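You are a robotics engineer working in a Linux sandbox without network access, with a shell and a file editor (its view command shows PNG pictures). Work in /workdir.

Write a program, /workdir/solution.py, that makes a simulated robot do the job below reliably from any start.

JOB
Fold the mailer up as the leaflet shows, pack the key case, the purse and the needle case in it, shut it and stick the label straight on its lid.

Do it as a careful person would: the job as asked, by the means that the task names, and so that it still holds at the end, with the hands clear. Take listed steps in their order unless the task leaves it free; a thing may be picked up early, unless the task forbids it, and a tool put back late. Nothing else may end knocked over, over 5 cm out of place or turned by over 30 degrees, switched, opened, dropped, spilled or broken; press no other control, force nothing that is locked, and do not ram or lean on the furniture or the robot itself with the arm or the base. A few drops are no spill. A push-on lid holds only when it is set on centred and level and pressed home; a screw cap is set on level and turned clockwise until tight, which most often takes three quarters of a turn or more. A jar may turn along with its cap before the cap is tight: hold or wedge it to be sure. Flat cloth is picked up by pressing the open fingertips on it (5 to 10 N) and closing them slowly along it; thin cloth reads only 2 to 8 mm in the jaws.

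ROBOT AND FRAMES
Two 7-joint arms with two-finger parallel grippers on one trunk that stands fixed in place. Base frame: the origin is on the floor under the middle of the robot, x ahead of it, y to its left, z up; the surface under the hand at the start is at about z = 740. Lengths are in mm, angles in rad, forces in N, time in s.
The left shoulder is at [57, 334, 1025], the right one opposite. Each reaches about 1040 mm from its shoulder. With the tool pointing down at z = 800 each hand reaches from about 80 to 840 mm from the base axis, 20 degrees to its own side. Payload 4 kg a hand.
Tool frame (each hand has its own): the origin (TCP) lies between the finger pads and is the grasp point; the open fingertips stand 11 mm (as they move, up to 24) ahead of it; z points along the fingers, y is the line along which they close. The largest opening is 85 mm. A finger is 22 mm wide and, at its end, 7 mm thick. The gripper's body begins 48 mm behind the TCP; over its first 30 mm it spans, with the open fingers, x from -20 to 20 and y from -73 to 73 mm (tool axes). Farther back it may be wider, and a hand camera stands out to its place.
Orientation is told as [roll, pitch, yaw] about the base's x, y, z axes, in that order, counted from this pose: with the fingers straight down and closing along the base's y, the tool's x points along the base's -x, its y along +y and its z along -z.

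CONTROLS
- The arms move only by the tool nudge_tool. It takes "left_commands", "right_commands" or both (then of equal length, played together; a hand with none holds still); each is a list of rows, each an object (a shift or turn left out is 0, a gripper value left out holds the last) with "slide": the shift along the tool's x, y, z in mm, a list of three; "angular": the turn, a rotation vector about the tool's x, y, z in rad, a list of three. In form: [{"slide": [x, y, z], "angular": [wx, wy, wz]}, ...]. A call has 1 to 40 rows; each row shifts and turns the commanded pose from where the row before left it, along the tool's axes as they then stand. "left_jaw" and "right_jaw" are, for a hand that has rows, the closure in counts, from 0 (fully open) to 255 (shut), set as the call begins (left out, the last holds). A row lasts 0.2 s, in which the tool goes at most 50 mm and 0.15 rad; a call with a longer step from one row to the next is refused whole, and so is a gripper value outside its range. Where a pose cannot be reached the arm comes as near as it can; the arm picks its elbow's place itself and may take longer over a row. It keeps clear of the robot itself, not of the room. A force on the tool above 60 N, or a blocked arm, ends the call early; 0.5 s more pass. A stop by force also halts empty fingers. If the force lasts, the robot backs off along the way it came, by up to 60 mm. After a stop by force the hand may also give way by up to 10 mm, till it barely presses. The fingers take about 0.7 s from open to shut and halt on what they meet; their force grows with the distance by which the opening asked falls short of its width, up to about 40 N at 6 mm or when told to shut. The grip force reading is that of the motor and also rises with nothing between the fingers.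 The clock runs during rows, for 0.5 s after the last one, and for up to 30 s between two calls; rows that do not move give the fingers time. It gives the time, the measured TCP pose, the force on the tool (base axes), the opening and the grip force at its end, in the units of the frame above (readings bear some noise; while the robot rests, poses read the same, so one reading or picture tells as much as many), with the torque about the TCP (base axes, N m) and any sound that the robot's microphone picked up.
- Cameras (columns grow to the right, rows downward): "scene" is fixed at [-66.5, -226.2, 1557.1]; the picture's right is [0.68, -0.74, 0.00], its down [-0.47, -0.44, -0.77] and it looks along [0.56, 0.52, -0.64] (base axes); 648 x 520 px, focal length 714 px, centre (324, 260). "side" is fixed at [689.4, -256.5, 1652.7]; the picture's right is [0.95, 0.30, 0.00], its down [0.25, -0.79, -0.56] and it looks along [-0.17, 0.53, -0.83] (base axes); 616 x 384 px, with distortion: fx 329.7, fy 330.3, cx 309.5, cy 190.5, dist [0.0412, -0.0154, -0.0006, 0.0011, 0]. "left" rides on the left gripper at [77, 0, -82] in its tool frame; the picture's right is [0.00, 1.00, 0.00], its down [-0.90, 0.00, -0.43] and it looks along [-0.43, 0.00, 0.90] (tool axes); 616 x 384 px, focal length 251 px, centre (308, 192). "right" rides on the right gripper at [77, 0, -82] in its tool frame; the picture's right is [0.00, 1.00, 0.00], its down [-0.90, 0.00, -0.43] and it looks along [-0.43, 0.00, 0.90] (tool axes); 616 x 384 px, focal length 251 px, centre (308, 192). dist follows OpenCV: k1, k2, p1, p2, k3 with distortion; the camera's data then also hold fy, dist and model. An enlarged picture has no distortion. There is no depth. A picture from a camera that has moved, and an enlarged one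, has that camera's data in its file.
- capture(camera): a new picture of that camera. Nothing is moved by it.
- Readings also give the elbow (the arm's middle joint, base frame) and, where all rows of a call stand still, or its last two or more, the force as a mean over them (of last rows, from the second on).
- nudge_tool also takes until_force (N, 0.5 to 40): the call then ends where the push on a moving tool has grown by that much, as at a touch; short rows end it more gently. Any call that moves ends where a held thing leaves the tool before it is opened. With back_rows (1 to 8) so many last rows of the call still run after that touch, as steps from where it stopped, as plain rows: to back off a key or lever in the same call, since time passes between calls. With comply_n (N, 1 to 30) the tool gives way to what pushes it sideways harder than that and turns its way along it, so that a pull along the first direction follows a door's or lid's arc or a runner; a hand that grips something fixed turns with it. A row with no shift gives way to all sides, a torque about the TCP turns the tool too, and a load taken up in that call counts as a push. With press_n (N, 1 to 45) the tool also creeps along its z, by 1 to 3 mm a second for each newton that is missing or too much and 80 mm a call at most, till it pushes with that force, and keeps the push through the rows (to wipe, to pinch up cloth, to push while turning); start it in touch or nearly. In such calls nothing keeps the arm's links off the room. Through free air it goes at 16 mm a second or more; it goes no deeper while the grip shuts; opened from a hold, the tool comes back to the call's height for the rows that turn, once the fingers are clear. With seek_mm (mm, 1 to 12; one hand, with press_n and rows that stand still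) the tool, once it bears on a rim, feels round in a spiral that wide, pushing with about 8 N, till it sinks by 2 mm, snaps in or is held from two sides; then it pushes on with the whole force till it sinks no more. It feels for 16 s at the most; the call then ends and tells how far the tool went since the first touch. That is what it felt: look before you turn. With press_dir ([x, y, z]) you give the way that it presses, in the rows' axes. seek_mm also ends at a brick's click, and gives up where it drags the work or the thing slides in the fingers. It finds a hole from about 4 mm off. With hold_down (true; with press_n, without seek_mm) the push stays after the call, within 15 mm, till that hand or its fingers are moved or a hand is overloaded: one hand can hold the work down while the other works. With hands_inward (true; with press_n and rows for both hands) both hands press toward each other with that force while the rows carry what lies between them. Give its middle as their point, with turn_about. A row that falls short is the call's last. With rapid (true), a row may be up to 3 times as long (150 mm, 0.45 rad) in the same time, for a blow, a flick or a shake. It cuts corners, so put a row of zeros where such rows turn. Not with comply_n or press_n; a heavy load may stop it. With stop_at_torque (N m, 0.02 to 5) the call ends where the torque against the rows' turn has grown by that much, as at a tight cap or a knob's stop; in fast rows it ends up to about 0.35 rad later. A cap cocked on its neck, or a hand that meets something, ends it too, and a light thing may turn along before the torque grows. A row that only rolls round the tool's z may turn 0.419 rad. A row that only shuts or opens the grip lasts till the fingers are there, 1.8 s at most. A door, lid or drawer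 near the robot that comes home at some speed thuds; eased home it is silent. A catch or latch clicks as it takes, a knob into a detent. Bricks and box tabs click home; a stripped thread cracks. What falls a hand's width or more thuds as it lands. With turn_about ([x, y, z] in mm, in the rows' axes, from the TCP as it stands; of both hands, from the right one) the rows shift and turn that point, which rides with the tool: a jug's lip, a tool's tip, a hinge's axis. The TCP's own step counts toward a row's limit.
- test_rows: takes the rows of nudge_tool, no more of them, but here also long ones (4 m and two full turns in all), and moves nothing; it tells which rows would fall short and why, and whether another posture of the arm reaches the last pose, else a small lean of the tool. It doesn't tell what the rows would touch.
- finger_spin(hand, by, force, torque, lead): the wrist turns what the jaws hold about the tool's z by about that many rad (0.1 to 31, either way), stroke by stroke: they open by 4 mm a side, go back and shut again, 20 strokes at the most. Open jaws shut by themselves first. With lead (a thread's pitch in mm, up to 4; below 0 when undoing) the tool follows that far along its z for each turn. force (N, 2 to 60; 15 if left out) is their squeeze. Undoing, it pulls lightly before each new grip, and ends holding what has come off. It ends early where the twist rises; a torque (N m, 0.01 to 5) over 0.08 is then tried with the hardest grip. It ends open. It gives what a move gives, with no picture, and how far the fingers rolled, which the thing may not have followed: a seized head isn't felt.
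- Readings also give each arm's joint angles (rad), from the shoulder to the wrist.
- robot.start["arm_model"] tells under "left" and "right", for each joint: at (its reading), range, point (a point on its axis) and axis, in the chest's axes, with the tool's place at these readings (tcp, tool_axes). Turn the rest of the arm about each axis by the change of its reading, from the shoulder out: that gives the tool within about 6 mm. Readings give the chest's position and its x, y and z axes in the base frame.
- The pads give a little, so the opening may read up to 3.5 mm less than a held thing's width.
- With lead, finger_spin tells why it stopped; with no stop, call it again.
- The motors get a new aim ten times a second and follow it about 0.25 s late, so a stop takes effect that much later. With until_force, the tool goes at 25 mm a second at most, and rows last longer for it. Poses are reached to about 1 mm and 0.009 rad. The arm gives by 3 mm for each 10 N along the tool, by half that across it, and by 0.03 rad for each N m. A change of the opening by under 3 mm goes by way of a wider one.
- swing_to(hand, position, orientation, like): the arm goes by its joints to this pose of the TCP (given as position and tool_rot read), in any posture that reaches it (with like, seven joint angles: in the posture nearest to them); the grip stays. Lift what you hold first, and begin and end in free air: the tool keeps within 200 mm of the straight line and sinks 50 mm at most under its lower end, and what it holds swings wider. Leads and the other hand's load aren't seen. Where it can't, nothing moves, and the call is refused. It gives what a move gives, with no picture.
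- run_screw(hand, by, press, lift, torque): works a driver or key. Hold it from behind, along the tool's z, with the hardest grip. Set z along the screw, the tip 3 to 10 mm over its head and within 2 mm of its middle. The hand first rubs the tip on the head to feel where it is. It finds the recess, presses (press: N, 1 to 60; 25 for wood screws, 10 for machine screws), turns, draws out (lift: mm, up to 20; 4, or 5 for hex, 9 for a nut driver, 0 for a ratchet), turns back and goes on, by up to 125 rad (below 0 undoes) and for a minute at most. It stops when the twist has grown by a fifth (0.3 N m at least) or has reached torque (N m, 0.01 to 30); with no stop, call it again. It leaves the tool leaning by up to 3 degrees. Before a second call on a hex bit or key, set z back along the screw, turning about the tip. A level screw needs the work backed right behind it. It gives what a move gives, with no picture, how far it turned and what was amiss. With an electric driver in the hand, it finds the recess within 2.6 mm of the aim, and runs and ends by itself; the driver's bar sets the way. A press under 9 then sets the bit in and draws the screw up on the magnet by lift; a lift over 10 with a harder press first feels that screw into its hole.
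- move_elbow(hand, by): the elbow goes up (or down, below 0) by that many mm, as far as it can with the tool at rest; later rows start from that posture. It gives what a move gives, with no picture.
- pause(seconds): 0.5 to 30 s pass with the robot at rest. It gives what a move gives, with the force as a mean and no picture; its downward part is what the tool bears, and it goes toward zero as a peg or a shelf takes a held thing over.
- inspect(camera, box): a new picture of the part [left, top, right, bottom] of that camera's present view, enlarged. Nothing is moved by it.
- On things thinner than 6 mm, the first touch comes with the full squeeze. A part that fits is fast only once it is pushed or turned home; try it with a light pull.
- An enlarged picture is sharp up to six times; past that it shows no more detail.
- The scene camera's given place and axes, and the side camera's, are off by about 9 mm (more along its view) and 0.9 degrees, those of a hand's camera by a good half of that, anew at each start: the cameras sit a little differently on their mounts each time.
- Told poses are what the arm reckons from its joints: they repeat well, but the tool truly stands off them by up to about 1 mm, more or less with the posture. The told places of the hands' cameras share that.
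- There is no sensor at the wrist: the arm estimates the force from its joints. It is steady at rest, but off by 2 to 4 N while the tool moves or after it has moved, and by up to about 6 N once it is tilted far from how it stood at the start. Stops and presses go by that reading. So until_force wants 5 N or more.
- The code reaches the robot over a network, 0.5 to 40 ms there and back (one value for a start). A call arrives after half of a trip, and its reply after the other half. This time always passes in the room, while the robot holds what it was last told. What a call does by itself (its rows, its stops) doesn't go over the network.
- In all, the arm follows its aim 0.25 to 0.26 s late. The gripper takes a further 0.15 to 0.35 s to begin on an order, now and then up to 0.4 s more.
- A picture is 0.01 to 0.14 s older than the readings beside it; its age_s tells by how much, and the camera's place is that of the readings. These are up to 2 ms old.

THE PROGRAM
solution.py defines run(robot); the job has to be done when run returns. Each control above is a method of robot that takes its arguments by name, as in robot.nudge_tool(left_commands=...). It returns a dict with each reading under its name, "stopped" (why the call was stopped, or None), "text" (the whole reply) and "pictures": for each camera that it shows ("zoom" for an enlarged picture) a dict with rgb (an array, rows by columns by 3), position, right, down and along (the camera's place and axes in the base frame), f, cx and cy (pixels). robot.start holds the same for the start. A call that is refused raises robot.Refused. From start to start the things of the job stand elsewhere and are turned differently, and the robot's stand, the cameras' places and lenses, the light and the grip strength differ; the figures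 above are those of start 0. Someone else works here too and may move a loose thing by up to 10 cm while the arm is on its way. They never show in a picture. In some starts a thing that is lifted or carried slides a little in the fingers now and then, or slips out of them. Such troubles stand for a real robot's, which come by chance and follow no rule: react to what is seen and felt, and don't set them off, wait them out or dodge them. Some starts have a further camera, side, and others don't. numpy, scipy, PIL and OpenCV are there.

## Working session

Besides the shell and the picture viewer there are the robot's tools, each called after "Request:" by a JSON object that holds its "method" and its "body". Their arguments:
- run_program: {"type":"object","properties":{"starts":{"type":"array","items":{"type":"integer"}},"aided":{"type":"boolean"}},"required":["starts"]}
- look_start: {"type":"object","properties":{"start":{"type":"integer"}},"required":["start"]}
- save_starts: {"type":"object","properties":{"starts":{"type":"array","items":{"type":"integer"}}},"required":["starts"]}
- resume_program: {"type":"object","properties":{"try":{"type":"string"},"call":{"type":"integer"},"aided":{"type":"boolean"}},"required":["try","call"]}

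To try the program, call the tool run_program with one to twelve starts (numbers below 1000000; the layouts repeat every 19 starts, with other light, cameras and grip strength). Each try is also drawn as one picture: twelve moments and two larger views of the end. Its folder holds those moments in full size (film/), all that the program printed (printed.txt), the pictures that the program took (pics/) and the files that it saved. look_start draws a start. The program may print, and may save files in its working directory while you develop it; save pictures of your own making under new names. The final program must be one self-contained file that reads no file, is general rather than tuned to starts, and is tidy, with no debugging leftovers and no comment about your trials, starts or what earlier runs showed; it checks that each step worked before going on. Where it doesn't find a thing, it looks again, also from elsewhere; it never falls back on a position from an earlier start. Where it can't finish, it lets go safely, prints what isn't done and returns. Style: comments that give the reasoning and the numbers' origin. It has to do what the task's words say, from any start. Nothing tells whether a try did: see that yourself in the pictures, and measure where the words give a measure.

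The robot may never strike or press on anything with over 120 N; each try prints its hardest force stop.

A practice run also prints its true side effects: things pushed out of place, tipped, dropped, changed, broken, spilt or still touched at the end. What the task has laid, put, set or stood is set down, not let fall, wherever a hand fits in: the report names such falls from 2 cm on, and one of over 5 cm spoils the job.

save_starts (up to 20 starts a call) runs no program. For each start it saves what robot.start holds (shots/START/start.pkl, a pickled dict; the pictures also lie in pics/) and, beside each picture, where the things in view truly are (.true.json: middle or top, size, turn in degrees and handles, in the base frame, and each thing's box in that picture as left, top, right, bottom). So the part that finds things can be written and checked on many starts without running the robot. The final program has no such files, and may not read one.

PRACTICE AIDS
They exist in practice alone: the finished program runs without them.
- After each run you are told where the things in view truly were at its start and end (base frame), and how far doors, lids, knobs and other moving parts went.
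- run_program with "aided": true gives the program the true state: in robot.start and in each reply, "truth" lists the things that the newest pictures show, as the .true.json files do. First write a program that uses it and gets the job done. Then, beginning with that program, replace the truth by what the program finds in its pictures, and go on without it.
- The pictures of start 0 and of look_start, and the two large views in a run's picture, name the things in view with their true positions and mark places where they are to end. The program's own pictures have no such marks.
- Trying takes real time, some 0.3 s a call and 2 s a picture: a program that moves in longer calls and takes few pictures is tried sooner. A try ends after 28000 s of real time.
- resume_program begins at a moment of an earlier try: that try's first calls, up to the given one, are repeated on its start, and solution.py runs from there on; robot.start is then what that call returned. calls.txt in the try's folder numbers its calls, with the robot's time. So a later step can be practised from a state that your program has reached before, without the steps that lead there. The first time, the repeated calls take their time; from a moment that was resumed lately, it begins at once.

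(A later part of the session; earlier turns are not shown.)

```bash
cd /workdir && cat src/f_job.py | head -420
```

```text
# ---------------------------------------------------------------------------- the job

HOLD_IN = {'left': (-42, -5, 3, -15, 0, 180), 'right': (42, -5, 3, 15, 0, 0)}
CAMERA_FRONT = {'left': 258.0, 'right': 270.0}
FLAP_VIEW = (-170, -20, 160, -30, 0, 180)
SURVEY = [{'left': (400, 600, 1110, 0, 0, 180), 'right': (400, 30, 1110, 0, 0, 180)},
          {'left': (560, 520, 1110, -25, 0, 0), 'right': (560, -20, 1110, -25, 0, 0)}]
SURVEY_MORE = [{'left': (540, 560, 1090, 0, 0, 90), 'right': (480, -60, 1090, 0, 0, 90)},
               {'left': (450, 660, 1090, 0, 0, 0), 'right': (480, -100, 1090, 0, 0, -80)}]


class Job:
    def __init__(self, robot):
        self.arms = Arms(robot)
        self.cameras = {hand: Camera() for hand in HANDS}
        self.mailer = self.label = self.room = self.packing = self.shutting = None
        self.items = {}
        self.holder = None      # the hand that pins the mailer down, its opening and its force
        self.carried = None     # the item in the left hand

    # ------------------------------------------------------------ moving and looking

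    def go(self, hand, path, opening=None, **options):
        self.both({hand: path}, jaws=None if opening is None else {hand: opening}, **options)

    def both(self, paths, **options):
        arms, hand = self.arms, self.holder and self.holder[0]
        was = hand and arms.pose(hand)
        stopped = arms.move({hand: [self.mailer.out(p) for p in path] for hand, path in paths.items()}, **options)
        ahead = arms.ahead
        if stopped and f'({hand} hand)' in stopped:
            # An overload ends the holding hand's push: it takes hold again and the other one goes on.
            self.pin(*self.holder)
            stopped = arms.move(ahead, **options)
        elif stopped and 'short by' in stopped:
            for free in set(HANDS) - {hand}:
                arms.lift_elbow(free)
            stopped = arms.move(ahead, **options)
        if stopped:
            raise Failed('a move was stopped: ' + stopped[:90])
        if hand:      # if the holding hand gives way, the mailer goes with it
            self.mailer.centre[:2] += (arms.pose(hand) - was)[:2]

    def where(self, hand):
        return self.mailer.into(self.arms.pose(hand))

    def view(self, hand):
        self.arms.lift_elbow(hand)
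        self.arms.wait(0.5)      # a picture is older than the camera's told place, so the arm has to rest
        picture = self.arms.note(self.arms.robot.capture(camera=hand))['pictures'][hand]
        return View(picture, self.cameras[hand], self.arms.width(hand))

    def views(self, hand):
        return [self.view(one) for one in (HANDS if hand == 'both' else [hand])]

    def look(self, hand, place=2.0, **creases):
        fit_shifted(self.mailer, self.views(hand), {'place': place, **creases})

    def measure(self, hand, name, low, high, place=0.5, **creases):
        return fit_crease(self.mailer, self.views(hand), name, low, high, {'place': place, **creases})

    def pin(self, hand, opening, newtons):
        self.arms.aim[hand] = self.arms.pose(hand)
        self.arms.press(hand, newtons, hold_down=True, jaws={hand: opening})
        self.holder = hand, opening, newtons

    def hold(self, hand, pose, opening=0, newtons=32, over=130):
        self.go(hand, [raised(vec(*pose), over), raised(vec(*pose), 5)], opening)
        self.pin(hand, opening, newtons)

    def let_go(self, way_out=None):
        """The holding hand leans away from the other one, so it leaves along its own axis."""
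        hand, self.holder = self.holder[0], None
        self.arms.aim[hand] = self.arms.pose(hand)
        clear = raised(self.where(hand), 25)
        way_out = way_out or [clear, raised(backed(clear, 50), max(0, 135 - backed(clear, 50)[2]))]
        self.go(hand, way_out[:1], speed=60, wait=1)
        self.go(hand, way_out[1:])

    def park(self, hand, spin=None):
        """Takes a hand out to its own side, where it is free to turn."""
        here = self.mailer.into(self.arms.aim[hand])
        place = vec(SIDE[hand] * 240, -10, 170, SIDE[hand] * 10, 0, here[5])
        self.go(hand, [raised(here, max(0, 130 - here[2])), place], speed=240)
        self.arms.unflip(hand)
        self.go(hand, [np.r_[place[:5], here[5] if spin is None else spin]], speed=240)
        self.arms.lift_elbow(hand)

    # ------------------------------------------------------------ finding things and making room

    def survey(self):
        """Finds everything from above, and from the blank's outline how the cameras sit on the hands."""
        views = []
        for attempt in attempts('not everything was found on the table'):
            if attempt != 1:
                views = []
            for poses in SURVEY_MORE if attempt == 1 else SURVEY:
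                self.arms.go({hand: [vec(*pose)] for hand, pose in poses.items()}, speed=240, jaws=dict(left=0, right=0))
                views += [self.view(hand) for hand in HANDS]
            self.mailer = find_blank(views)
            if self.mailer is None:
                continue
            fit_mailer(self.mailer, views, {'place': 20}, list(self.cameras.values()))
            self.items = {name: find_item(name, views) for name in ITEMS}
            self.label = find_label(views)
            if self.label and all(self.items.values()):
                break
        self.room = Room(*obstacles(views, self.mailer, self.items, self.label), self.label)

    def make_room(self):
        """Drags the blank to where both arms reach all of it, and first moves items that lie in the way."""
        m = self.mailer
        goal, self.packing, self.shutting = self.room.places(self.items)
        for attempt in attempts('the blank could not be brought to a clear place', 12):
            self.find_blank_again()
            off = np.linalg.norm(m.centre - goal.centre), abs(wrap(m.yaw - goal.yaw))
            arrived = off[0] < 5 + attempt / 2 and off[1] < 2.5 + attempt / 6
            path = [] if arrived else self.room.drag_path(m, goal, self.items)
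            swept = self.room.swept([(place, FLAT) for place in [m] * (not arrived) + path]
                                    + [(goal, LOW), (self.packing, LEFT_WALL)])
            in_the_way = [name for name, item in self.items.items() if gap(swept, item, filling(item_outline(name))) < 10]
            if in_the_way:
                self.move_item(in_the_way[0], swept)
            elif arrived:
                return self.calibrate()
            else:
                self.drag(path)

    def calibrate(self):
        """Close views from two sides tell a camera's shift from its tilt, which views from high above can't."""
        views = []
        for spin in (0, 180):
            self.both({hand: [(SIDE[hand] * 125, 0, 95, 0, 0, spin)] for hand in HANDS}, jaws=dict(left=85, right=85))
            views += self.views('both')
        fit_mailer(self.mailer, views, {'place': 5}, list(self.cameras.values()))

    def find_blank_again(self):
        m = self.mailer
        for lean, back in ((-25, 0), (0, 60)):
            self.arms.go({'left': [vec(min(m.centre[0] + 90 + back, 620), m.centre[1], TABLE + 270, lean, 0, 0)],
                          'right': [vec(450, -60, TABLE + 270, 0, 0, 0)]}, speed=240, jaws={'left': 0})
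            found = find_blank([self.view('left')])
            if found:
                m.centre, m.yaw = found.centre, found.yaw
                return
        raise Failed('the blank was lost from sight')

    def drag(self, path):
        """Steers the blank with a fingertip in each of two inside corners, as far as one pair of them serves."""
        m, arms = self.mailer, self.arms
        costs = np.array([self.room.cage_costs(place) for place in [m] + path])
        costs = np.maximum(costs[:-1], costs[1:])
        served = np.cumprod(costs <= costs.min(1, keepdims=True) + 1, axis=0).sum(0)
        cage, path = CAGES[served.argmax()], path[:served.max()]
        spin = -90 * round((m.yaw + path[-1].yaw) / 180)      # the cameras point about forward

        # Play and the arms' give swallow the last 3 mm, measured at the fingers.
        before, last = ([m] + path)[-2:]
        more = 3 / max(3, np.linalg.norm(last.centre - before.centre) + 3 * abs(last.yaw - before.yaw))
        beyond = Place(*(last.centre + more * (last.centre - before.centre))[:2], last.yaw + more * (last.yaw - before.yaw))

        def on(places, play, z):
            return {hand: [place.out(in_corner(cage[hand], spin, play, z)) for place in places] for hand in HANDS}
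        arms.go(on([m], 10, 100), speed=240, jaws=dict(left=0, right=0))
        arms.go(on([m], 10, 12))
        # The tips rest on the table with about 3 N; held clear of it they would ride up on the 3 mm board.
        arms.go(on([m], 10, -1.5), speed=30, loaded=True)
        arms.go(on([m] + path + [beyond], 1.2, -1.5), speed=70, loaded=True)
        arms.go(on(path[-1:], 8, 2), speed=40, loaded=True)
        arms.go(on(path[-1:], 8, 100))
        m.centre, m.yaw = path[-1].centre.copy(), path[-1].yaw

    # ------------------------------------------------------------ items

    def search(self, name):
        """Looks for an item from high above, from one place after another."""
        x, y = self.items[name].centre[:2]
        for x, y in ((np.clip(x, 450, 640), np.clip(y, 300, 640)), (480, 620), (640, 560), (520, 330)):
            here = self.arms.aim['left']
            self.arms.go({'left': [raised(here, max(0, TABLE + 130 - here[2])), vec(x, y, TABLE + 300, -25, 0, 0)]},
                         jaws={'left': 85})
            found = find_item(name, [self.view('left')], GRID[GRID[:, 0, 1] > 0])
            if found:
                self.items[name] = found
                return
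        raise Failed(f'the {name} was not found')

    def pick(self, name, leans):
        """Takes an item with the hand at the first of the leans that is in reach; gives that lean, or None."""
        arms, width = self.arms, ITEMS[name][1]
        for _ in attempts(f'the {name} could not be picked up', 7):
            was = self.items[name]
            rise = 60 if np.hypot(*(arms.aim['left'][:2] - was.centre[:2])) < 120 else 110
            lean, grip = next(((lean, grip) for lean in leans for grip in grips(was, lean)
                               if arms.reaches('left', [raised(grip, rise), grip])), (None, None))
            if lean is None:
                return None
            # The last look is from just above it, in case it has been moved meanwhile.
            arms.go({'left': [raised(grip, rise), raised(grip, 60)]}, jaws={'left': 85})
            item = find_item(name, [self.view('left')], grid_round(was.centre, 130, 1.5))
            if item is None:
                self.search(name)
                continue
            self.items[name] = item
            if np.hypot(*(item.centre - was.centre)[:2]) > 15 or abs(wrap(item.yaw - was.yaw, 180)) > 15:
                continue
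            grip = astride(item.centre, grip[5] + wrap(item.yaw - grip[5], 180), lean)
            arms.go({'left': [raised(grip, 25)]}, jaws={'left': width + 20}, wait=1)
            if not arms.move({'left': [grip]}, speed=25, until_force=10):
                arms.go({'left': [grip]}, jaws={'left': width - 8}, wait=4)
                self.carried = name
                arms.go({'left': [raised(grip, 30)]}, speed=80)
                if self.still_holding():
                    return lean
            arms.go({'left': [raised(arms.aim['left'], 40)]}, speed=80, jaws={'left': width + 20})

    def still_holding(self):
        # The pads give by up to 3.5 mm; with nothing between them the jaws go on to 8 mm under the width.
        if self.carried and abs(self.arms.width('left') - ITEMS[self.carried][1]) > 5:
            self.carried = None
        return self.carried is not None

    def set_down(self, pose):
        """Lowers the item until it bears on something, at most to `pose`, and opens."""
        arms, width = self.arms, ITEMS[self.carried][1]
        arms.move({'left': [pose]}, speed=20, until_force=6)
        arms.go({'left': [arms.pose('left')]}, jaws={'left': width + 14}, wait=3)
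        self.carried = None

    def move_item(self, name, swept):
        """Lays an item down clear of the sweeps, turned as it will lie in the box."""
        arms, spot = self.arms, self.room.spot_for(name, self.items, swept)
        for _ in attempts(f'the {name} could not be moved out of the way'):
            lean = self.pick(name, (25, 0, -25))
            if lean is None:
                raise Failed(f'the {name} is out of reach')
            here, there = arms.aim['left'], astride(spot.centre, 90, lean)
            # It turns upright: a leaning hand would circle round the forearm's line and flip the wrist.
            arms.go({'left': [raised(astride(pose, pose[5], 0), 50) for pose in (here, there)] + [raised(there, 40)]}, speed=150)
            if self.still_holding():
                break
            self.search(name)
        arms.go({'left': [raised(there, 10)]}, speed=80)
        self.set_down(raised(there, -4))
        arms.go({'left': [raised(there, 60), raised(astride(there, 90, 0), 130)]})
        arms.unflip('left')
        self.items[name] = spot

    def pack(self, name, level):
        """Lays an item in the middle of the box, on what is there; the open hand fits nowhere else."""
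        m, hold = self.mailer, leaning(0, 25)      # away from the upright lid
        over, inside = np.r_[0, -6, 120, hold], grid_round(m.centre, 90, 1.5)
        for _ in attempts(f'the {name} could not be packed', 5):
            if self.pick(name, (25,)) is None:
                self.move_item(name, self.room.swept([(m, LEFT_WALL)]))
                continue
            self.go('left', [raised(self.where('left'), 20), np.r_[-230, -20, 60, hold], np.r_[-170, -10, 120, hold]])
            if self.still_holding():
                self.go('left', [over], speed=150)
                # It is the item, not the hand, that has to come down in the middle, should it have slid.
                held = find_item(name, self.views('left'), inside, over[2] - 2)
                slid = np.clip(m.local(held.centre)[1] - over[1], -15, 15) if held else 0
                if self.still_holding():
                    way_in = [np.r_[0, 2 - slid, 72, hold], np.r_[0, 6 - slid, level + 22, hold]]
                    self.go('left', way_in, speed=120)
                    self.set_down(m.out(np.r_[0, 6 - slid, 2, hold]))
                    self.go('left', [way_in[0], over], speed=150)
                self.go('left', [np.r_[0, -10, 130, hold]], 85, wait=2)
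                views = self.views('left')
                fit_shifted(m, views, {'place': 2, 'back': 2})
                self.go('left', [np.r_[-190, -10, 140, hold]])
                colour, _ = mosaic(views, lambda colours: is_item(name, colours), level + ITEMS[name][2], inside)
                if colour.sum() * 1.5 ** 2 > 0.3 * np.prod(ITEMS[name][:2]):
                    return
            self.search(name)

    def pack_all(self):
        self.park('left')
        self.go('left', [np.r_[-60, -20, 190, leaning(0, 20)]], 85)
        self.look('left', back=3, lid=2)
        self.go('left', [np.r_[-190, -10, 140, leaning(0, 25)]])
        level = 5.0
        for name, (_, _, height) in ITEMS.items():
            self.pack(name, level)
            level += height

    # ------------------------------------------------------------ folding

    def prise(self, hand, name, edge, inward, radius, hold, height=38):
        """Lifts a flat panel by friction: the fingers' side presses on its cut edge and rises round its crease."""
        m, arms = self.mailer, self.arms
        edge, inward = vec(*edge, 0), vec(*inward, 0)

        def at(z, bite):
            back = radius - np.sqrt(radius ** 2 - z ** 2)
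            return touching(edge + (back + bite) * inward + vec(0, 0, z - 1), inward, hold, True)
        for attempt in attempts(f'the {name} panel would not lift', 4):
            self.go(hand, [raised(at(0, -7), 15), raised(at(0, -7), 4), at(0, -7)], speed=60, wait=2, loaded=True)
            idle = arms.force(hand)
            bite = 7.0 + attempt      # the arm gives about 1 mm to the newton sideways
            self.go(hand, [at(0, bite)], speed=30, wait=2, loaded=True)
            for rise in (np.arange(1, 13), np.arange(14, height + 1, 2)):
                push = (idle - arms.force(hand)) @ m.way(inward)
                bite += np.clip((13 - push) * 0.6, -1, 4)
                self.go(hand, [at(z, bite) for z in rise], speed=30, loaded=True)
            self.go(hand, [at(height, -5), raised(at(0, -12), height + 15)], speed=60)
            if self.measure(hand, name, 0, 40, place=1.5) > 6:
                return

    def front_wall(self):
        hold, u = (0, 0, 90), -25

        def push(a):
            if a > 90:
                return touching(*on_panel({'front': a}, 'front', u, -61.4 - 57), hold)
            edge, _ = on_panel({'front': a}, 'front', u, -130.3)
            return touching(vec(u, edge[1] + 3, max(2, edge[2] - 20 + a / 12)), (0, 1, 0), hold)
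        self.go('left', [(u - 60, -120, 200, *hold)], 0)
        self.hold('right', (0, 28, 7, 40, 0, 90))
        self.go('left', [(u, -130, 130, *hold)])
        self.look('left', place=4)
        self.prise('left', 'front', (u, -130.5), (0, 1), 69, hold)
        for attempt in attempts('the front wall would not stay up'):
            # A crease held for 8 s springs back to 0.65 of its fold beyond 12 degrees: 146 leaves 87.
            start, top = min(self.mailer.angles['front'], 60), 146 + 4 * attempt
            self.go('left', [push(start) - vec(0, 14, 0, 0, 0, 0)])
            self.go('left', [push(a) for a in np.r_[np.arange(start, top - 3, 6), top]], speed=50, loaded=True)
            self.arms.wait(8)
            self.go('left', [push(a) for a in (120, 100, 85, 70, 60)], speed=100)
            self.go('left', [raised(self.where('left'), 100)])
            self.mailer.angles.update({'left front ear': -13, 'right front ear': -13})
            if self.measure('left', 'front', 20, 110, **{'left front ear': 6, 'right front ear': 6}) > 78:
                break
            self.go('left', [(u, -150, 100, *hold)])
        self.let_go()

    def raise_lid(self):
        """Pulls the back wall up by the flap: a push on the lid would bend the lid's crease instead."""
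        m, arms = self.mailer, self.arms

        def hooked(fold, lead):
            v = 249.6 + 62 * cosd(fold) + 1.5 * sind(fold) - lead - 42.5
            return vec(0, v, max(6, 62 * sind(fold) - 14) - 11, 0, 0, 180)

        def pull(a):
            return vec(0, 61.4 + 189 * cosd(a), 38 + 189 * sind(a), 0, -max(0, a - 90) / 2, 180)
        self.go('right', [(130, 60, 135, 25, -28, 90)])
        self.go('left', [(-40, -60, 130, 0, 0, 90), (-30, 200, 110, 0, 0, 90), (0, 290, 100, 0, -5, 90)], 0)
        self.hold('right', (0, 155, 7, 25, -28, 90), over=30)
        self.look('left', place=4)
        self.go('left', [(0, 325, 30, 0, -5, 90)])
        self.prise('left', 'flap', (0, 311.5), (0, -1), 62, (0, -5, 90))
        for _ in attempts('the flap was not caught'):
            self.go('left', [(0, 290, 70, 0, 0, 90), (0, 275, 70, 0, 0, 180)], 85)
            arms.lift_elbow('left')
            fold = np.clip(m.angles['flap'], 12, 60)
            self.go('left', [raised(hooked(fold, -8), 30), hooked(fold, -8), hooked(fold, 4)], speed=50, loaded=True)
            self.go('left', [hooked(f, 4) for f in np.arange(fold, 66, 5)], speed=25, loaded=True)
            self.go('left', [(0, 250, 38, 0, 0, 180)], 0, speed=45, wait=4, loaded=True)
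            if arms.width('left') > 1.2:      # the board reads 2.7 mm
                break
            self.go('left', [(0, 275, 90, 0, 0, 180), (0, 290, 90, 0, -5, 90)])
            if self.measure('left', 'flap', 0, 70, place=2) < 10:
                self.go('left', [(0, 325, 30, 0, -5, 90)], 0)
                self.prise('left', 'flap', (0, 311.5), (0, -1), 62, (0, -5, 90))
        self.let_go()
        self.park('right', 270)
        self.hold('right', (50, -20, 7, 45, -12, 270))
        self.go('left', [pull(a) for a in (*range(0, 101, 10), 108, 116)], speed=80, loaded=True)
        arms.wait(6)
        self.go('left', [pull(a) for a in (108, 100, 90, 80, 72)], speed=120, loaded=True)
        self.go('left', [pull(72)], 85, wait=3)
        self.go('left', [raised(pull(72), 40), (30, 255, 245, 0, -12, 90)])
        self.let_go()
        m.angles.update(lid=2, flap=10)
        if self.measure('left', 'back', 0, 90, place=2, lid=3, flap=5) < 40:
            raise Failed('the back wall did not come up')

    def back_wall(self):
        self.raise_lid()
        u = 30

        def push(a):
            return touching(*on_panel({'back': a}, 'back', u, 61.4 + 55), (0, np.interp(a, (80, 135), (28, 6)), 90))
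        self.park('right', 180)
        self.hold('right', (205, 10, -8, 25, 0, 180), 85)
        for attempt in attempts('the back wall would not stay up'):
            self.go('left', [(u, 275, 230, 0, -8, 90), (u, 275, 160, 0, -3, 90), (u, 275, 40, 0, 0, 90),
                             (u, 230, 35, 0, 12, 90), (u, 200, 35, 0, 20, 90)], 0)
            self.go('left', [(u, 170, 40, 0, 26, 90), (u, 140, 45, 0, 30, 90), push(75)], speed=80)
            self.go('left', [push(a) for a in (85, 95, 105, 115, 125, 133, 140, 147, 153 + 3 * attempt)], speed=50, loaded=True)
            self.arms.wait(8)
            self.go('left', [push(a) for a in (130, 115, 100, 85, 75)] + [(u, 160, 60, 0, 5, 90)], speed=100)
            self.go('left', [(u, 180, 230, 0, 0, 90)])
            if self.measure('left', 'back', 40, 110, place=2, lid=3, flap=5) > 75:
                break
        self.let_go()
        self.go('left', [(-220, 180, 240, 0, 0, 90)])

    def ear(self, side, end):
        m, s, e, name = self.mailer, SIDE[side], END[end], f'{side} {end} ear'

        def push(fold):
            part = np.clip((fold - 30) / 70, 0, 1) if end == 'back' else 0
            hold = (s * (48 - 15 * part), -10 - 10 * part if end == 'back' else 0, CAMERA_FRONT[side])
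            return above(touching(*on_panel({end: m.angles[end], name: fold}, name, s * (95 + 44), e * (61.4 + 17)), hold), 9)
        for attempt in attempts(f'the {name} would not stay in'):
            start, top = min(m.angles[name], 50), 150 + 3 * attempt
            first = push(start) + vec(0, e * 20, 0, 0, 0, 0)
            away = first + vec(s * 45, 0, 45, 0, 0, 0)
            self.go(side, [raised(away, 100), away, first], 0)
            self.go(side, [push(fold) for fold in np.r_[np.arange(start, top, 12), top]], speed=60, loaded=True)
            self.arms.wait(7)
            self.go(side, [push(fold) for fold in (125, 105, 85, 65)] + [push(65) + vec(s * 70, 0, 50, 0, 0, 0)], speed=100)
            # The camera sees the ear face on: enough to tell in from out, but not the degrees.
            if self.measure(side, name, -14, 120, place=1, **{end: 4}) > 45:
                break
        m.angles[name] = 87.0
```

```bash
cd /workdir && sed -n 420,730p src/f_job.py
```

```text
        m.angles[name] = 87.0

    def ears(self):
        for side in HANDS:
            if self.holder:
                self.let_go()
            self.park(side, CAMERA_FRONT[side])
            self.park(OTHER[side], HOLD_IN[OTHER[side]][5])
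            self.hold(OTHER[side], HOLD_IN[OTHER[side]])
            for end in ('back', 'front'):
                self.ear(side, end)
        for end in END:
            self.true_wall(end)

    def true_wall(self, end):
        """Sets a wall upright, within the 8 degrees that its crease holds by friction; else its ears bar the side walls."""
        e = END[end]

        def push(a):
            return touching(*on_panel({end: a}, end, 76, e * (61.4 + 48)), (52, 22 if e > 0 else -6, CAMERA_FRONT['right']))
        away = push(62) + vec(70, 0, 30, 0, 0, 0)
        self.go('right', [away, push(62)])
        self.go('right', [push(80), push(89)], speed=40, loaded=True, wait=1)
        self.go('right', [push(62), away], speed=150)
        self.mailer.angles[end] = 87.0

    def side_wall(self, side):
        m, s = self.mailer, SIDE[side]
        outer, top, inner = (f'{side} {name}' for name in ('outer', 'top', 'inner'))
        self.park(side, 90)
        self.go(side, [(s * 230, 0, 100, 0, 0, 90)], 0)
        self.look(side, place=3)
        for _ in attempts(f'the {side} wall would not come up'):
            self.go(side, [(s * 255, 0, 60, 0, 0, 90)], 0)
            self.prise(side, inner, (s * 242, 0), (-s, 0), 72, (0, 0, 90), 50)
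            enter = hook_path(s, [(150, 1.8), (134, 2.2)])
            self.go(side, [raised(enter[0], 30), enter[0]], 70, speed=100)
            self.go(side, [enter[1]] + hook_path(s, [(130, 10), (128, 20), (126, 35)]), speed=50, loaded=True)
            self.go(side, hook_path(s, [(112, 45), (100, 58), (100, 70), (100, 80), (100, 89)]), speed=60, loaded=True, wait=10)
            self.go(side, hook_path(s, [(100, 75), (100, 60), (105, 40), (165, 33), (200, 20)]), speed=120)
            m.angles[inner] = 25.0
            if self.measure(side, outer, 0, 80, **{inner: 10}) > 20:
                break
        self.roll(side)
        self.lock(side)
        m.angles.update({outer: 90.0, top: 93.0, inner: 87.0, f'{side} front ear': 90.0, f'{side} back ear': 90.0})

    def roll(self, side):
        """Raises the strip again and curls the inner wall over the ears, between the fingers."""
        s = SIDE[side]

        def under(radius, angle, lean=50):
            return finger_at(round_side_crease(s, radius, angle), 55, leaning(s * lean, 0), (-s, 0, 0))
        self.go(side, [under(155, min(self.mailer.angles[f'{side} outer'] - 6, 27), 45), under(110, 33)], 55)
        self.go(side, [under(105, a) for a in (45, 60, 75, 88)], speed=70, loaded=True)
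        self.go(side, [roll_pose(s, curl, 55) for curl in (*range(45, 116, 10), 123, 130)], speed=40, spin_rate=25, loaded=True)
        for curl, opening in ((141, 42), (153, 30), (168, 18), (180, 12)):
            self.go(side, [roll_pose(s, curl, opening)], opening, speed=12, spin_rate=10, loaded=True, wait=1)

    def lock(self, side):
        """The palm presses the fold down while the fingers, lightly shut on the wall, steer its tabs into their slots."""
        arms, seat = self.arms, np.r_[SIDE[side] * 94, 5, 20, leaning(0, 30)]
        arms.heard.clear()
        for _ in attempts(f'the {side} wall did not lock', 4):
            self.go(side, [seat], 12, speed=30, spin_rate=15, loaded=True)
            arms.press(side, 6)
            self.go(side, [self.where(side)], 6.5, wait=4, loaded=True)      # about 12 N on the 9.8 mm wall
            arms.press(side, 45, wait=8)
            arms.press(side, 45, wait=4, jaws={side: 19})
            if any('click' in sound for sound in arms.heard):
                break
            self.go(side, [raised(self.where(side), 30)], 14, speed=40)
        self.go(side, [raised(self.where(side), 14)], 24, speed=40)
        self.go(side, [raised(seat, 100)], speed=120)

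    def slide(self):
        """The right hand takes the half-made box by its locked wall to where the left one has room to lean back."""
        m, grip = self.mailer, np.r_[95, 5, 45, leaning(0, 30)]
        self.go('right', [raised(grip, 75), grip], 24, speed=120)
        self.go('right', [grip], 6.5, wait=3)
        m.centre, m.yaw = self.packing.centre.copy(), self.packing.yaw
        self.go('right', [grip], speed=80)
        self.go('right', [grip], 24, wait=3)
        self.go('right', [raised(grip, 75)], speed=120)

    def side_walls(self):
        self.side_wall('right')
        self.let_go()
        self.park('left', 90)
        self.slide()
        self.park('right', HOLD_IN['right'][5])
        self.go('left', [(-200, 0, 170, -10, 0, 90)], 0)
        self.look('left', place=6)
        self.hold('right', HOLD_IN['right'])
        self.side_wall('left')
        self.let_go()
        self.park('right')

    # ------------------------------------------------------------ shutting

    def wings(self):
        """Both hands turn the wings in and lower the lid by them till the side walls keep them there."""
        m, arms = self.mailer, self.arms
        for _ in attempts('a wing was not caught'):
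            back = m.angles['back']
            tilt = back + m.angles['lid'] - 90
            grip = {hand: wing_pose(hand, back, tilt, m.angles[f'{hand} wing']) for hand in HANDS}
            beside = {hand: pose + vec(SIDE[hand] * 60, 0, 10, 0, 0, 0) for hand, pose in grip.items()}
            for hand in HANDS:
                self.park(hand, grip[hand][5])
            self.both({hand: [beside[hand], grip[hand]] for hand in HANDS}, jaws=dict(left=60, right=60))
            self.both({hand: [grip[hand]] for hand in HANDS}, jaws=dict(left=0, right=0), wait=4)
            if min(map(arms.width, HANDS)) > 1.2:
                break
            self.both({hand: [grip[hand]] for hand in HANDS}, jaws=dict(left=85, right=85), wait=3)
            self.both({hand: [beside[hand]] for hand in HANDS})
            self.park('right')
            self.park('left', FLAP_VIEW[5])
            self.go('left', [FLAP_VIEW], 85)
            self.look('left', place=4, back=3, lid=6, **{'left wing': 15, 'right wing': 15})
        self.both({hand: [wing_pose(hand, back, tilt, fold) for fold in range(12, 97, 12)] for hand in HANDS}, loaded=True)
        slide = m.local(self.shutting.centre)
        self.both({hand: [wing_pose(hand, back, part * 50, 96) + np.r_[part * slide, 0, 0, 0]
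                          for part in np.linspace(0.1, 1, 10)] for hand in HANDS}, loaded=True, speed=60, spin_rate=20)
        m.centre += m.way(slide)
        arms.wait(6)
        at = {hand: m.into(arms.aim[hand]) for hand in HANDS}
        self.both({hand: [p] for hand, p in at.items()}, jaws=dict(left=24, right=24), wait=3)
        self.both({hand: [backed(p, 21)] for hand, p in at.items()}, speed=100)
        self.both({hand: [backed(p, 21) + vec(SIDE[hand] * out, 0, up, 0, 0, 0) for out, up in ((110, 0), (170, 110))]
                   for hand, p in at.items()}, speed=150)
        self.park('left', FLAP_VIEW[5])
        self.park('right', 90)
        m.angles.update({'lid': 34.0, 'flap': 9.5, 'left wing': 87.0, 'right wing': 87.0})
        self.go('left', [FLAP_VIEW], 85)
        self.measure('left', 'lid', 10, 60, place=8, back=2)

    def crease_flap(self):
        """A push on the straight flap would only shut the lid, so a finger on the right wall stops the wing.

        That finger comes from the front, under the flap's sweep, and pins the box with its tip's lower edge.
        """
        m = self.mailer
        stop = vec(89, -33, 82, 0, -68, 90)      # the wing meets it with the lid tilted by 38 degrees
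        before = raised(backed(stop, 60), 15)

        def push(fold, tilt=38):
            """Near the stop, so that the box isn't turned. As the flap passes level, the tip's other edge takes over."""
            reach = np.interp(tilt + fold, (60, 85, 95, 125), (46, 51, 33, 43))
            return touching(*on_panel(lid_angles(m.angles['back'], tilt, flap=fold), 'flap', 30, 249.6 + reach), (-15, 0, 90))
        self.go('right', [(170, -120, 150, 5, -40, 90), before], 0)
        self.look('both', place=4, lid=3, flap=4)
        self.go('right', [raised(stop, 5)], speed=60)
        self.pin('right', 0, 30)
        for _ in attempts('the flap would not fold'):
            start = min(m.angles['flap'], 30)
            self.go('left', [(-160, -10, 270, -15, 0, 90), raised(push(start, 25), 45), raised(push(start, 25), 5)], 0)
            self.go('left', [push(start, 33)] + [push(fold) for fold in np.linspace(start, 120, 12)], speed=50, loaded=True)
            self.arms.wait(8)
            self.go('left', [push(fold) for fold in (100, 85, 70, 55)] + [push(45, 28)], speed=70)
            self.go('left', [raised(push(45, 28), 45), (-160, -10, 240, -15, 0, 90), FLAP_VIEW], 85)
            m.angles['flap'] = 65.0
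            if self.measure('both', 'flap', -20, 90, place=3, lid=5) > 48:
                break
            self.look('both', place=4, lid=3, flap=4)
        self.let_go([raised(stop, 8), before, (170, -120, 150, 5, -40, 90)])

    def shut(self):
        m, arms = self.mailer, self.arms
        self.crease_flap()
        self.park('right', 0)
        self.go('right', [(135, 0, 125, 25, 0, 0)], 70)
        self.look('both', place=4, lid=3, flap=4)
        # Both fingertips bear on the wall's outer edge, 5 mm clear of the wing.
        self.hold('right', (103.5, 0, 65, 25, 0, 0), 70, newtons=20, over=40)
        self.look('left', back=1, lid=3)
        back = m.angles['back']
        legs = [(22, 60), (32, 60), (42, 62), (47, 70), (49, 80), (49, 90), (49, 100), (49, 108), (49, 115),
                (55, 115), (60, 114), (65, 112), (70, 108)]
        self.go('left', [(-160, -20, 240, -10, 0, 180), (-15, -20, 240, 0, 0, 180), raised(tuck_pose(back, *legs[0]), 40)], SPAN)
        self.go('left', [tuck_pose(back, *leg) for leg in legs], speed=35, loaded=True)
        self.go('left', [lid_pose(back, *leg) for leg in ((75, 70, 6), (82, 78, 3), (88, 80, 0))], speed=25, loaded=True)
        arms.press('left', 10, wait=20)
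        self.go('left', [raised(self.where('left'), 70), (-100, -20, 170, -10, 0, 180), FLAP_VIEW], 85)
        m.angles.update(lid=90.0, front=86.0, back=90.0, flap=88.0)
        if self.measure('left', 'lid', 30, 100, place=3) < 84:
            raise Failed('the lid did not stay shut')
        self.let_go()
        self.park('right')

    # ------------------------------------------------------------ the label

    def find_label_again(self):
        """The left hand looks down on the feeder from beside it, where it can stay while the right one peels."""
        for attempt in attempts('the label was not found', 4):
            was = self.label
            self.arms.go({'left': [vec(min(was.centre[0], 700) - 20, was.centre[1] + 110, TABLE + 210 + 40 * attempt, -12, 12, 90)]},
                         jaws={'left': 85})
            view = self.view('left')
            self.label = find_label([view], grid_round(was.centre, 220, 2.0)) or was
            if fit_label(self.label, [view]) > 0.6 and np.hypot(*(self.label.centre - was.centre)[:2]) < 30:
                return

    def peel(self):
        """Takes the label off its feeder; gives the angle between the hand and the label's side."""
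        arms = self.arms
        for _ in attempts('the label would not come off'):
            self.find_label_again()
            askew = self.room.label_heading(self.label, self.mailer)
            at = lambda roll, v=0, z=0: self.label.out(label_pose(roll, askew) + vec(0, v, z, 0, 0, 0))
            ready = raised(backed(at(PITCH), 70), 60)
            arms.go({'right': [np.r_[arms.aim['right'][:5], ready[5]]]})
            arms.go({'right': [raised(ready, 50), ready]}, jaws={'right': 28})
            was = self.label.centre.copy()
            if fit_label(self.label, [self.view('left')], loose=3) < 0.5 or np.hypot(*(self.label.centre - was)[:2]) > 8:
                continue
            arms.go({'right': [backed(at(PITCH), 35)]})
            arms.go({'right': [at(PITCH)]}, speed=40, wait=2)
            arms.go({'right': [at(PITCH)]}, jaws={'right': 0}, wait=5, loaded=True)
            # Bent up by 60 degrees, a corner peels at 5 N, well under the 15 N that shift the feeder.
            arms.go({'right': [at(roll) for roll in np.linspace(PITCH, 60, 5)]}, speed=20, spin_rate=25, loaded=True)
            arms.go({'right': [at(60, -5, 9)]}, speed=8, loaded=True)
            arms.go({'right': [at(55, -30, 70)]}, speed=60)
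            if fit_label(Place(*self.label.centre[:2], self.label.yaw, self.label.centre[2]), [self.view('left')], loose=1) < 0.5:
                return askew

    def held_label(self, expected):
        """Where the label hangs in the hand; it may have turned about the pinch."""
        view, pinch, fits = self.view('left'), vec(-32, -36, 0), []
        for angle in (0, -10, 10, -20, 20):
            place = Place(*expected.point(pinch - turn_z(angle) @ pinch)[:2], expected.yaw + angle, expected.centre[2])
            fits.append((fit_label(place, [view], slack=3, droop=24), place))
        share, place = max(fits, key=lambda fit: fit[0])
        if share < 0.5:
            raise Failed('the label is not in the hand')
        return place

    def stick(self, askew):
        m, arms = self.mailer, self.arms
        self.go('left', [(-120, 60, 230, 0, 0, 90)], 85)
        self.look('left')
        # The leaflet has the label a little right of the middle, clear of the print on the lid.
        spot = aim = Place(*m.point((20, 0, 0))[:2], m.yaw, TABLE + 72)

        def lay(roll, slope, up=0):
            return aim.out(label_pose(roll, askew) + vec(0, 61 * (1 - cosd(slope)), 61 * sind(slope) + up, 0, 0, 0))

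        def tap(u, v, up):
            return spot.out((u, v, up, 0, 0, 90))
        arms.go({'right': [lay(15, 28, 70), lay(0, 28, 15)]}, speed=150)
        self.go('left', [(15, 50, 185, 0, 0, 90)])
        x, y, z = spot.point((0, 5, 32))      # the middle of a label that droops from the hand as it should
        expected = Place(x, y, spot.yaw, z)
        held = self.held_label(expected)
        aim = Place(*expected.point(held.local(spot.centre))[:2], 2 * spot.yaw - held.yaw, spot.centre[2])
        arms.go({'right': [lay(0, 28, 15)]}, speed=50)
        arms.go({'right': [lay(*leg) for leg in ((0, 28), (0, 22), (8, 16), (16, 10), (24, 5), (30, 0))]},
                speed=15, spin_rate=15, loaded=True, wait=1)
        arms.go({'left': [tap(0, 28, 90), tap(0, 28, 4)]}, jaws={'left': 0})
        arms.press('left', 8, hold_down=True)
        arms.go({'right': [lay(36, 0, 2)]}, jaws={'right': 6}, wait=3, loaded=True)
        arms.go({'right': [backed(lay(36, 0, 2), 25)]}, speed=25)
        arms.go({'right': [backed(lay(36, 0, 2), 120) + vec(0, -150, 60, 0, 0, 0)]})
        arms.go({'left': [tap(0, 28, 20)]})
        for u, v in ((0, 0), (-31, 31), (31, 31), (31, 0), (-31, 0), (0, -31), (-31, -31), (31, -31)):
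            arms.go({'left': [tap(u, v, 12), tap(u, v, 1)]}, speed=100)
            arms.press('left', 10, wait=5)
            arms.go({'left': [tap(u, v, 12)]}, speed=100)
        self.go('left', [(-10, -50, 200, 0, -15, 90)], 85)
        view = self.view('left')
        fit_mailer(m, [view], {'place': 2})
        spot.centre[2] = TABLE + 71
        if fit_label(spot, [view], slack=1) < 0.6 or abs(wrap(spot.yaw - m.yaw)) > 5:
            raise Failed('the label does not lie straight on the lid')

    def label_lid(self):
        self.stick(self.peel())

    # ------------------------------------------------------------ the whole

    def steps(self):
        return [('find the things', self.survey), ('make room', self.make_room),
                ('fold the front wall', self.front_wall), ('fold the back wall', self.back_wall),
                ('fold the ears', self.ears), ('fold and lock the side walls', self.side_walls),
                ('pack the three things', self.pack_all), ('turn the wings in', self.wings),
                ('shut the lid', self.shut), ('stick the label on', self.label_lid)]

    def withdraw(self):
        """Sets down what is carried, opens both hands and lifts them clear."""
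        arms = self.arms
        if self.carried:
            self.set_down(np.r_[arms.aim['left'][:2], TABLE, arms.aim['left'][3:]])
        for hand in HANDS:
            here = arms.aim[hand] = arms.pose(hand)
            arms.move({hand: [here]}, jaws={hand: max(arms.width(hand), 24)}, wait=3)
            arms.move({hand: [backed(here, 40), raised(backed(here, 40), max(0, TABLE + 200 - here[2]))]}, speed=80)


def run(robot):
    job = Job(robot)
    steps = job.steps()
    for number, (_, step) in enumerate(steps):
        try:
            step()
        except (Failed, robot.Refused) as reason:
            print(f'Stopped: {reason}. Not done: ' + '; '.join(name for name, _ in steps[number:]) + '.')
            job.withdraw()
            return
    print('The mailer is folded, packed, shut and labelled.')
```

```bash
cd /workdir && cat src/b_model.py src/d_poses.py
```

```text
# ---------------------------------------------------------------------------- the things

def rectangle(u0, u1, v0, v1):
    return [(u0, v0), (u1, v0), (u1, v1), (u0, v1)]


# Length, width and height of the things to pack, the longest first.
ITEMS = {'key case': (95, 48, 17), 'purse': (76, 52, 18), 'needle case': (70, 40, 16)}
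# The label lies on top of its feeder and juts out by 23 mm. Outlines are from the label's middle.
LABEL, LABEL_HEIGHT = rectangle(-46, 46, -46, 46), 75.0
FEEDER, FEEDER_ROOM = rectangle(-60, 60, -23, 96), rectangle(-80, 80, -60, 116)


def item_outline(name, margin=0):
    u, v = vec(*ITEMS[name][:2]) / 2 + margin
    return rectangle(-u, u, -v, v)


def both_sides(points):
    return points + [(-u, v) for u, v in points[::-1]]


# The blank, measured flat: u to the right and v toward the lid, from the middle of the bottom.
# Each panel: the panel it hangs on, a point of its crease, the way it points, its outline.
PANELS = {
    'bottom': (None, None, None, both_sides([(98.2, -61.4), (98.2, 61.4)])),
    'front': ('bottom', (0, -61.4), (0, -1), both_sides(
        [(0.1, -119.5), (7.8, -122.7), (11, -130.5), (95, -130.5), (95, -61.4)])),
    'back': ('bottom', (0, 61.4), (0, 1), both_sides([(95, 61.4), (95, 130.2)])),
    'lid': ('back', (0, 130.2), (0, 1), both_sides([(87, 130.2), (87, 249.6)])),
    'flap': ('lid', (0, 249.6), (0, 1), both_sides(
        [(82.5, 249.6), (82.5, 289), (79.5, 300), (71.5, 308.5), (60, 311.5)])),
}
EAR = [(95, 65), (148.5, 65), (152.5, 69), (152.5, 113.5), (127.5, 127), (95, 128.3)]
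SIDE_PANELS = {
    'outer': ('bottom', 98.2, [(98.2, -63.5), (167.3, -63.5), (167.3, 63.5), (98.2, 63.5)]),
    'top': ('outer', 167.3, [(167.3, -59.5), (174.1, -59.5), (174.1, 59.5), (167.3, 59.5)]),
    'inner': ('top', 174.1, [(174.1, -59.5), (242, -56.5), (242, -44), (245, -44), (245, -22), (242, -22),
                             (242, 22), (245, 22), (245, 44), (242, 44), (242, 56.5), (174.1, 59.5)]),
    'front ear': ('front', 95, [(u, -v) for u, v in EAR[::-1]]),
    'back ear': ('back', 95, EAR),
    'wing': ('lid', 87, [(87, 132), (103, 136), (125, 151), (140, 167), (149, 184), (149, 224), (87, 246)]),
}
OTHER = {'left': 'right', 'right': 'left'}
END = {'front': -1, 'back': 1}
PANELS.update({
    f'{side} {name}': (parent if parent in PANELS else f'{side} {parent}', (s * crease, 0), (s, 0),
                       [(s * u, v) for u, v in outline][::s])
    for side, s in SIDE.items() for name, (parent, crease, outline) in SIDE_PANELS.items()})
BLANK = [panel[3] for panel in PANELS.values()]


def panel_frames(angles):
    """For each panel, the turn and shift that take its flat outline to its folded place."""
    frames = {'bottom': (np.eye(3), vec(0, 0, CARD / 2))}
    for name, (parent, point, way, _) in PANELS.items():
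        if parent:
            fold = turn(np.radians(angles.get(name, 0.0)) * vec(way[1], -way[0], 0))
            axes, shift = frames[parent]
            point = vec(*point, 0)
            frames[name] = axes @ fold, shift + axes @ (point - fold @ point)
    return frames


def along_outline(outline, spacing):
    """Points along an anticlockwise outline, and the outward direction at each."""
    corners = np.array([(u, v, 0) for u, v in outline], float)
    points, outward = [], []
    for a, b in zip(corners, np.roll(corners, -1, 0)):
        count = int(round(np.linalg.norm(b - a) / spacing))
        points += [a + (b - a) * (i + 0.5) / count for i in range(count)]
        outward += [np.cross(unit(b - a), [0, 0, 1])] * count
    return np.array(points), np.array(outward)


def flat_map():
    """The number of the panel at each mm of the flat blank, -1 beside it; the middle is at 320, 320."""
    numbers = np.full((640, 640), -1, np.int16)
    for k, outline in enumerate(BLANK):
        cv2.fillPoly(numbers, [np.int32((np.array(outline) + 320) * 16)], k, shift=4)
    return numbers


FLAT_MAP = flat_map()
RIMS = [along_outline(outline, 6) for outline in BLANK]
RIM_PANEL = np.concatenate([np.full(len(points), k) for k, (points, _) in enumerate(RIMS)])
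RIM_POINTS, RIM_OUTWARD = (np.vstack(part) for part in zip(*RIMS))


class Place:
    """A level frame: a point and a turn about the upright, in degrees."""

    def __init__(self, x, y, yaw, z=TABLE):
        self.centre, self.yaw = vec(x, y, z), float(yaw)

    def way(self, direction):
        return np.asarray(direction, float) @ turn_z(self.yaw).T

    def point(self, points):
        return self.centre + self.way(points)

    def local(self, points):
        return (points - self.centre) @ turn_z(self.yaw)

    def out(self, pose):
        """A pose in this frame, given in the robot's."""
        pose = np.asarray(pose, float)
        return np.r_[self.point(pose[:3]), self.way([*pose[3:5], 0])[:2], pose[5] + self.yaw]

    def into(self, pose):
        return np.r_[self.local(pose[:3]), (vec(*pose[3:5], 0) @ turn_z(self.yaw))[:2], pose[5] - self.yaw]


class Mailer(Place):
    """Where the mailer is believed to lie and how far each crease is folded, in degrees."""

    def __init__(self, x, y, yaw):
        super().__init__(x, y, yaw)
        self.angles = {name: 0.0 for name in PANELS if name != 'bottom'}

    def changed(self, x=0, y=0, yaw=0, **angles):
        other = Mailer(self.centre[0] + x, self.centre[1] + y, self.yaw + yaw)
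        other.angles = {**self.angles, **angles}
        return other

    def frames(self):
        axes, shifts = (np.array(part) for part in zip(*panel_frames(self.angles).values()))
        return turn_z(self.yaw) @ axes, self.point(shifts)

    def rim(self):
        """Points along the panels' edges and creases, in the robot's frame."""
        axes, shifts = self.frames()
        return np.einsum('nij,nj->ni', axes[RIM_PANEL], RIM_POINTS) + shifts[RIM_PANEL]

    def first_met(self, eye, points):
        """The number of the first panel on the sight line through each point, -1 for none."""
        nearest, met = np.full(len(points), np.inf), np.full(len(points), -1)
        for k, (axes, shift) in enumerate(zip(*self.frames())):
            start, rays = (eye - shift) @ axes, (points - eye) @ axes
            reach = -start[2] / np.where(rays[:, 2] == 0, 1e-9, rays[:, 2])
            u, v = np.clip(start[:2] + reach[:, None] * rays[:, :2] + 320.5, 0, 639).astype(int).T
            hit = (reach > 0) & (reach < nearest) & (FLAT_MAP[v, u] == k)
            nearest[hit], met[hit] = reach[hit], k
        return met

    def seen_edges(self, eye):
        """The rim points that show as edges from `eye`.

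        Gives their numbers, the shift from the middle of the board to its outline, the
        direction across each edge, and whether more card lies behind it.
        """
        axes, points = self.frames()[0], self.rim()
        normal, outward = axes[RIM_PANEL, :, 2], np.einsum('nij,nj->ni', axes[RIM_PANEL], RIM_OUTWARD)
        across = np.cross(points - eye, np.cross(normal, outward))
        size = np.linalg.norm(across, axis=1)
        across *= (np.where(dot(across, outward) < 0, -1, 1) / size)[:, None]
        distance = np.linalg.norm(points - eye, axis=1)
        behind = self.first_met(eye, points + across * (2.5 + 0.01 * distance)[:, None])
        alike = (behind >= 0) & (np.abs(dot(axes[behind, :, 2], normal)) > cosd(20))
        shown = (self.first_met(eye, points - 2 * outward) == RIM_PANEL) & ~alike & (size > 0.4 * distance)
        shift = normal * (np.sign(dot(normal, across)) * CARD / 2)[:, None]
        return np.flatnonzero(shown), shift[shown], across[shown], behind[shown] >= 0


# ---------------------------------------------------------------------------- poses, in the mailer's frame

def on_panel(angles, name, u, v, face=-1):
    """A point of a panel's outer face (or its middle, with face 0), and the way into the box from it."""
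    axes, shift = panel_frames(angles)[name]
    return axes @ vec(u, v, face * CARD / 2) + shift, axes[:, 2]


def above(pose, z):
    """The pose, raised if need be so that no corner of the fingertips is below z."""
    return raised(pose, max(0.0, z - pose[2] - (TIP_CORNERS @ axes_of(pose).T)[:, 2].min()))


def backed(pose, distance):
    return pose - np.r_[distance * axes_of(pose)[:, 2], 0, 0, 0]


def leaning(sideways, forward, spin=90):
    axes = turn([0, np.radians(sideways), 0]) @ turn([np.radians(forward), 0, 0]) @ axes_of(vec(0, 0, 0, 0, 0, spin))
    return pose_from(np.zeros(3), axes, spin)[3:]


def finger_at(point, opening, hold, toward):
    """The pose that has one open finger's tip at `point`: the one on the side `toward`."""
    axes = axes_of(np.r_[0, 0, 0, hold])
    side = np.sign(axes[:, 1] @ toward)
    return np.r_[point - axes @ vec(0, side * opening / 2, -shortening(opening)), hold]


# Inside corners of the blank: before and behind each side wall, and beside the flap.
# A fingertip in each of two opposite ones holds it as in a cage, without squeezing it.
CAGES = [{hand: (s * 152.5, -63.5), OTHER[hand]: (-s * u, v)}
         for u, v in ((152.5, 63.5), (82.5, 249.6)) for s in (1, -1) for hand in HANDS]


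def in_corner(corner, spin, play, z):
    half = np.abs(turn_z(spin)[:2, :2]) @ TIP_CORNERS[3, :2]
    return np.r_[corner + np.sign(corner) * (half + play), z, 0, 0, spin]


def round_side_crease(s, radius, angle):
    return vec(s * (98.2 + radius * cosd(angle)), 0, CARD / 2 + radius * sind(angle))


def hook_path(s, steps):
    """The lower finger of a hand that leans out 45 degrees, as a hook under a side strip."""
    return [finger_at(round_side_crease(s, *step), 70, leaning(s * 45, 0), (s, 0, 0)) for step in steps]


def roll_pose(s, curl, opening):
    """The inner finger bears on the inner wall, curled so far past upright; the outer one backs the outer wall."""
    lean = np.interp(curl, (45, 90, 120, 155), (50, 30, 15, 0))
    crease = vec(98.2 - 6.8 * sind(curl / 2), 70.6 + 6.8 * cosd(curl / 2)) + 1.5 * vec(cosd(curl), sind(curl))
    u = 100.2 - opening * cosd(lean)
    z = crease[1] + (crease[0] - u) * cosd(curl) / sind(curl) if curl < 160 else 0
    return finger_at(vec(s * u, 0, max(z, 33)), opening, leaning(s * lean, np.interp(lean, (30, 50), (20, 8))), (-s, 0, 0))


def lid_angles(back, tilt, **more):
    """The creases with the lid tilted so far from upright toward the front."""
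    return {'back': back, 'lid': 90 - back + tilt, **more}


def wing_pose(side, back, tilt, fold):
    """Pinching a wing over its upper edge, 42 mm from its crease, with the camera inward."""
    s, name = SIDE[side], side + ' wing'
    axes, shift = panel_frames(lid_angles(back, tilt, **{name: fold}))[name]
    x, z = axes @ vec(-s, 0, 0), axes @ vec(0, -1, 0)
    tip = axes @ vec(s * (87 + 42), 130.2 + 84, 0) + shift
    return pose_from(tip - TIP * z, np.stack([x, np.cross(z, x), z], 1), 90)


SPAN = 62      # the opening with which one finger bears on the flap and the other on the lid


def tuck_pose(back, tilt, fold):
    reach = np.interp(tilt + fold, (125, 162, 178), (48, 43, 31))
    point, _ = on_panel(lid_angles(back, tilt, flap=fold), 'flap', -15, 249.6 + reach)
    rise = (reach + CARD / 2 * np.tan(np.radians(fold / 2))) * sind(fold)
    lean = max(0.0, np.degrees(np.arcsin(rise / SPAN)) + tilt - 90)
    point = point + vec(0, np.interp(tilt + fold, (80, 100), (6.5, 0)), 0)
    return finger_at(point, SPAN, (0, -lean, 180), (0, -1, 0))


def lid_pose(back, tilt, reach, lean):
    """The rear finger on the lid, so far from its crease."""
    return finger_at(on_panel(lid_angles(back, tilt), 'lid', -15, 130.2 + reach)[0], SPAN, (0, -lean, 180), (0, 1, 0))


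PITCH = 20.0      # the hand comes down to the label at this angle, to pass over what stands before the feeder


def label_pose(roll, askew):
    """In the label's frame: its left front corner pinched, and bent up by `roll` a third of the way in."""
    axes = turn_z(askew) @ turn([np.radians(-2), 0, 0]) @ np.array([[-1., 0, 0], [0, 0, 1], [0, 1, 0]]).T
    return swung(pose_from(vec(-32, -33, 0.8) - TIP * axes[:, 2], axes, 180), vec(0, -15.3, 0.5), (-roll, 0, 0))


def astride(point, spin, lean):
    """The pose for taking an item, with the hand leaning along it, away from the camera's side."""
    return vec(*point[:2], TABLE + 2, -lean * cosd(spin), -lean * sind(spin), spin)


def grips(item, lean):
    """The two ways round for the left hand to take an item, the easier first."""
    x, y, _ = SHOULDER['left'] - item.centre
    base = np.degrees(np.arctan2(y, x)) % 360
    # The last joint can't turn the camera past the arm's own base; the wrist is most at ease half stretched.
    spins = base - 180 + wrap(item.yaw + vec(0, 180) - base + 180)
    return sorted((astride(item.centre, spin, lean) for spin in spins),
                  key=lambda pose: (abs(stretch('left', pose) - 487) + 100 * strain('left', pose, raised(pose, 100))
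                                    + 8 * max(0, abs(pose[5] - base + 180) - 140)))
```

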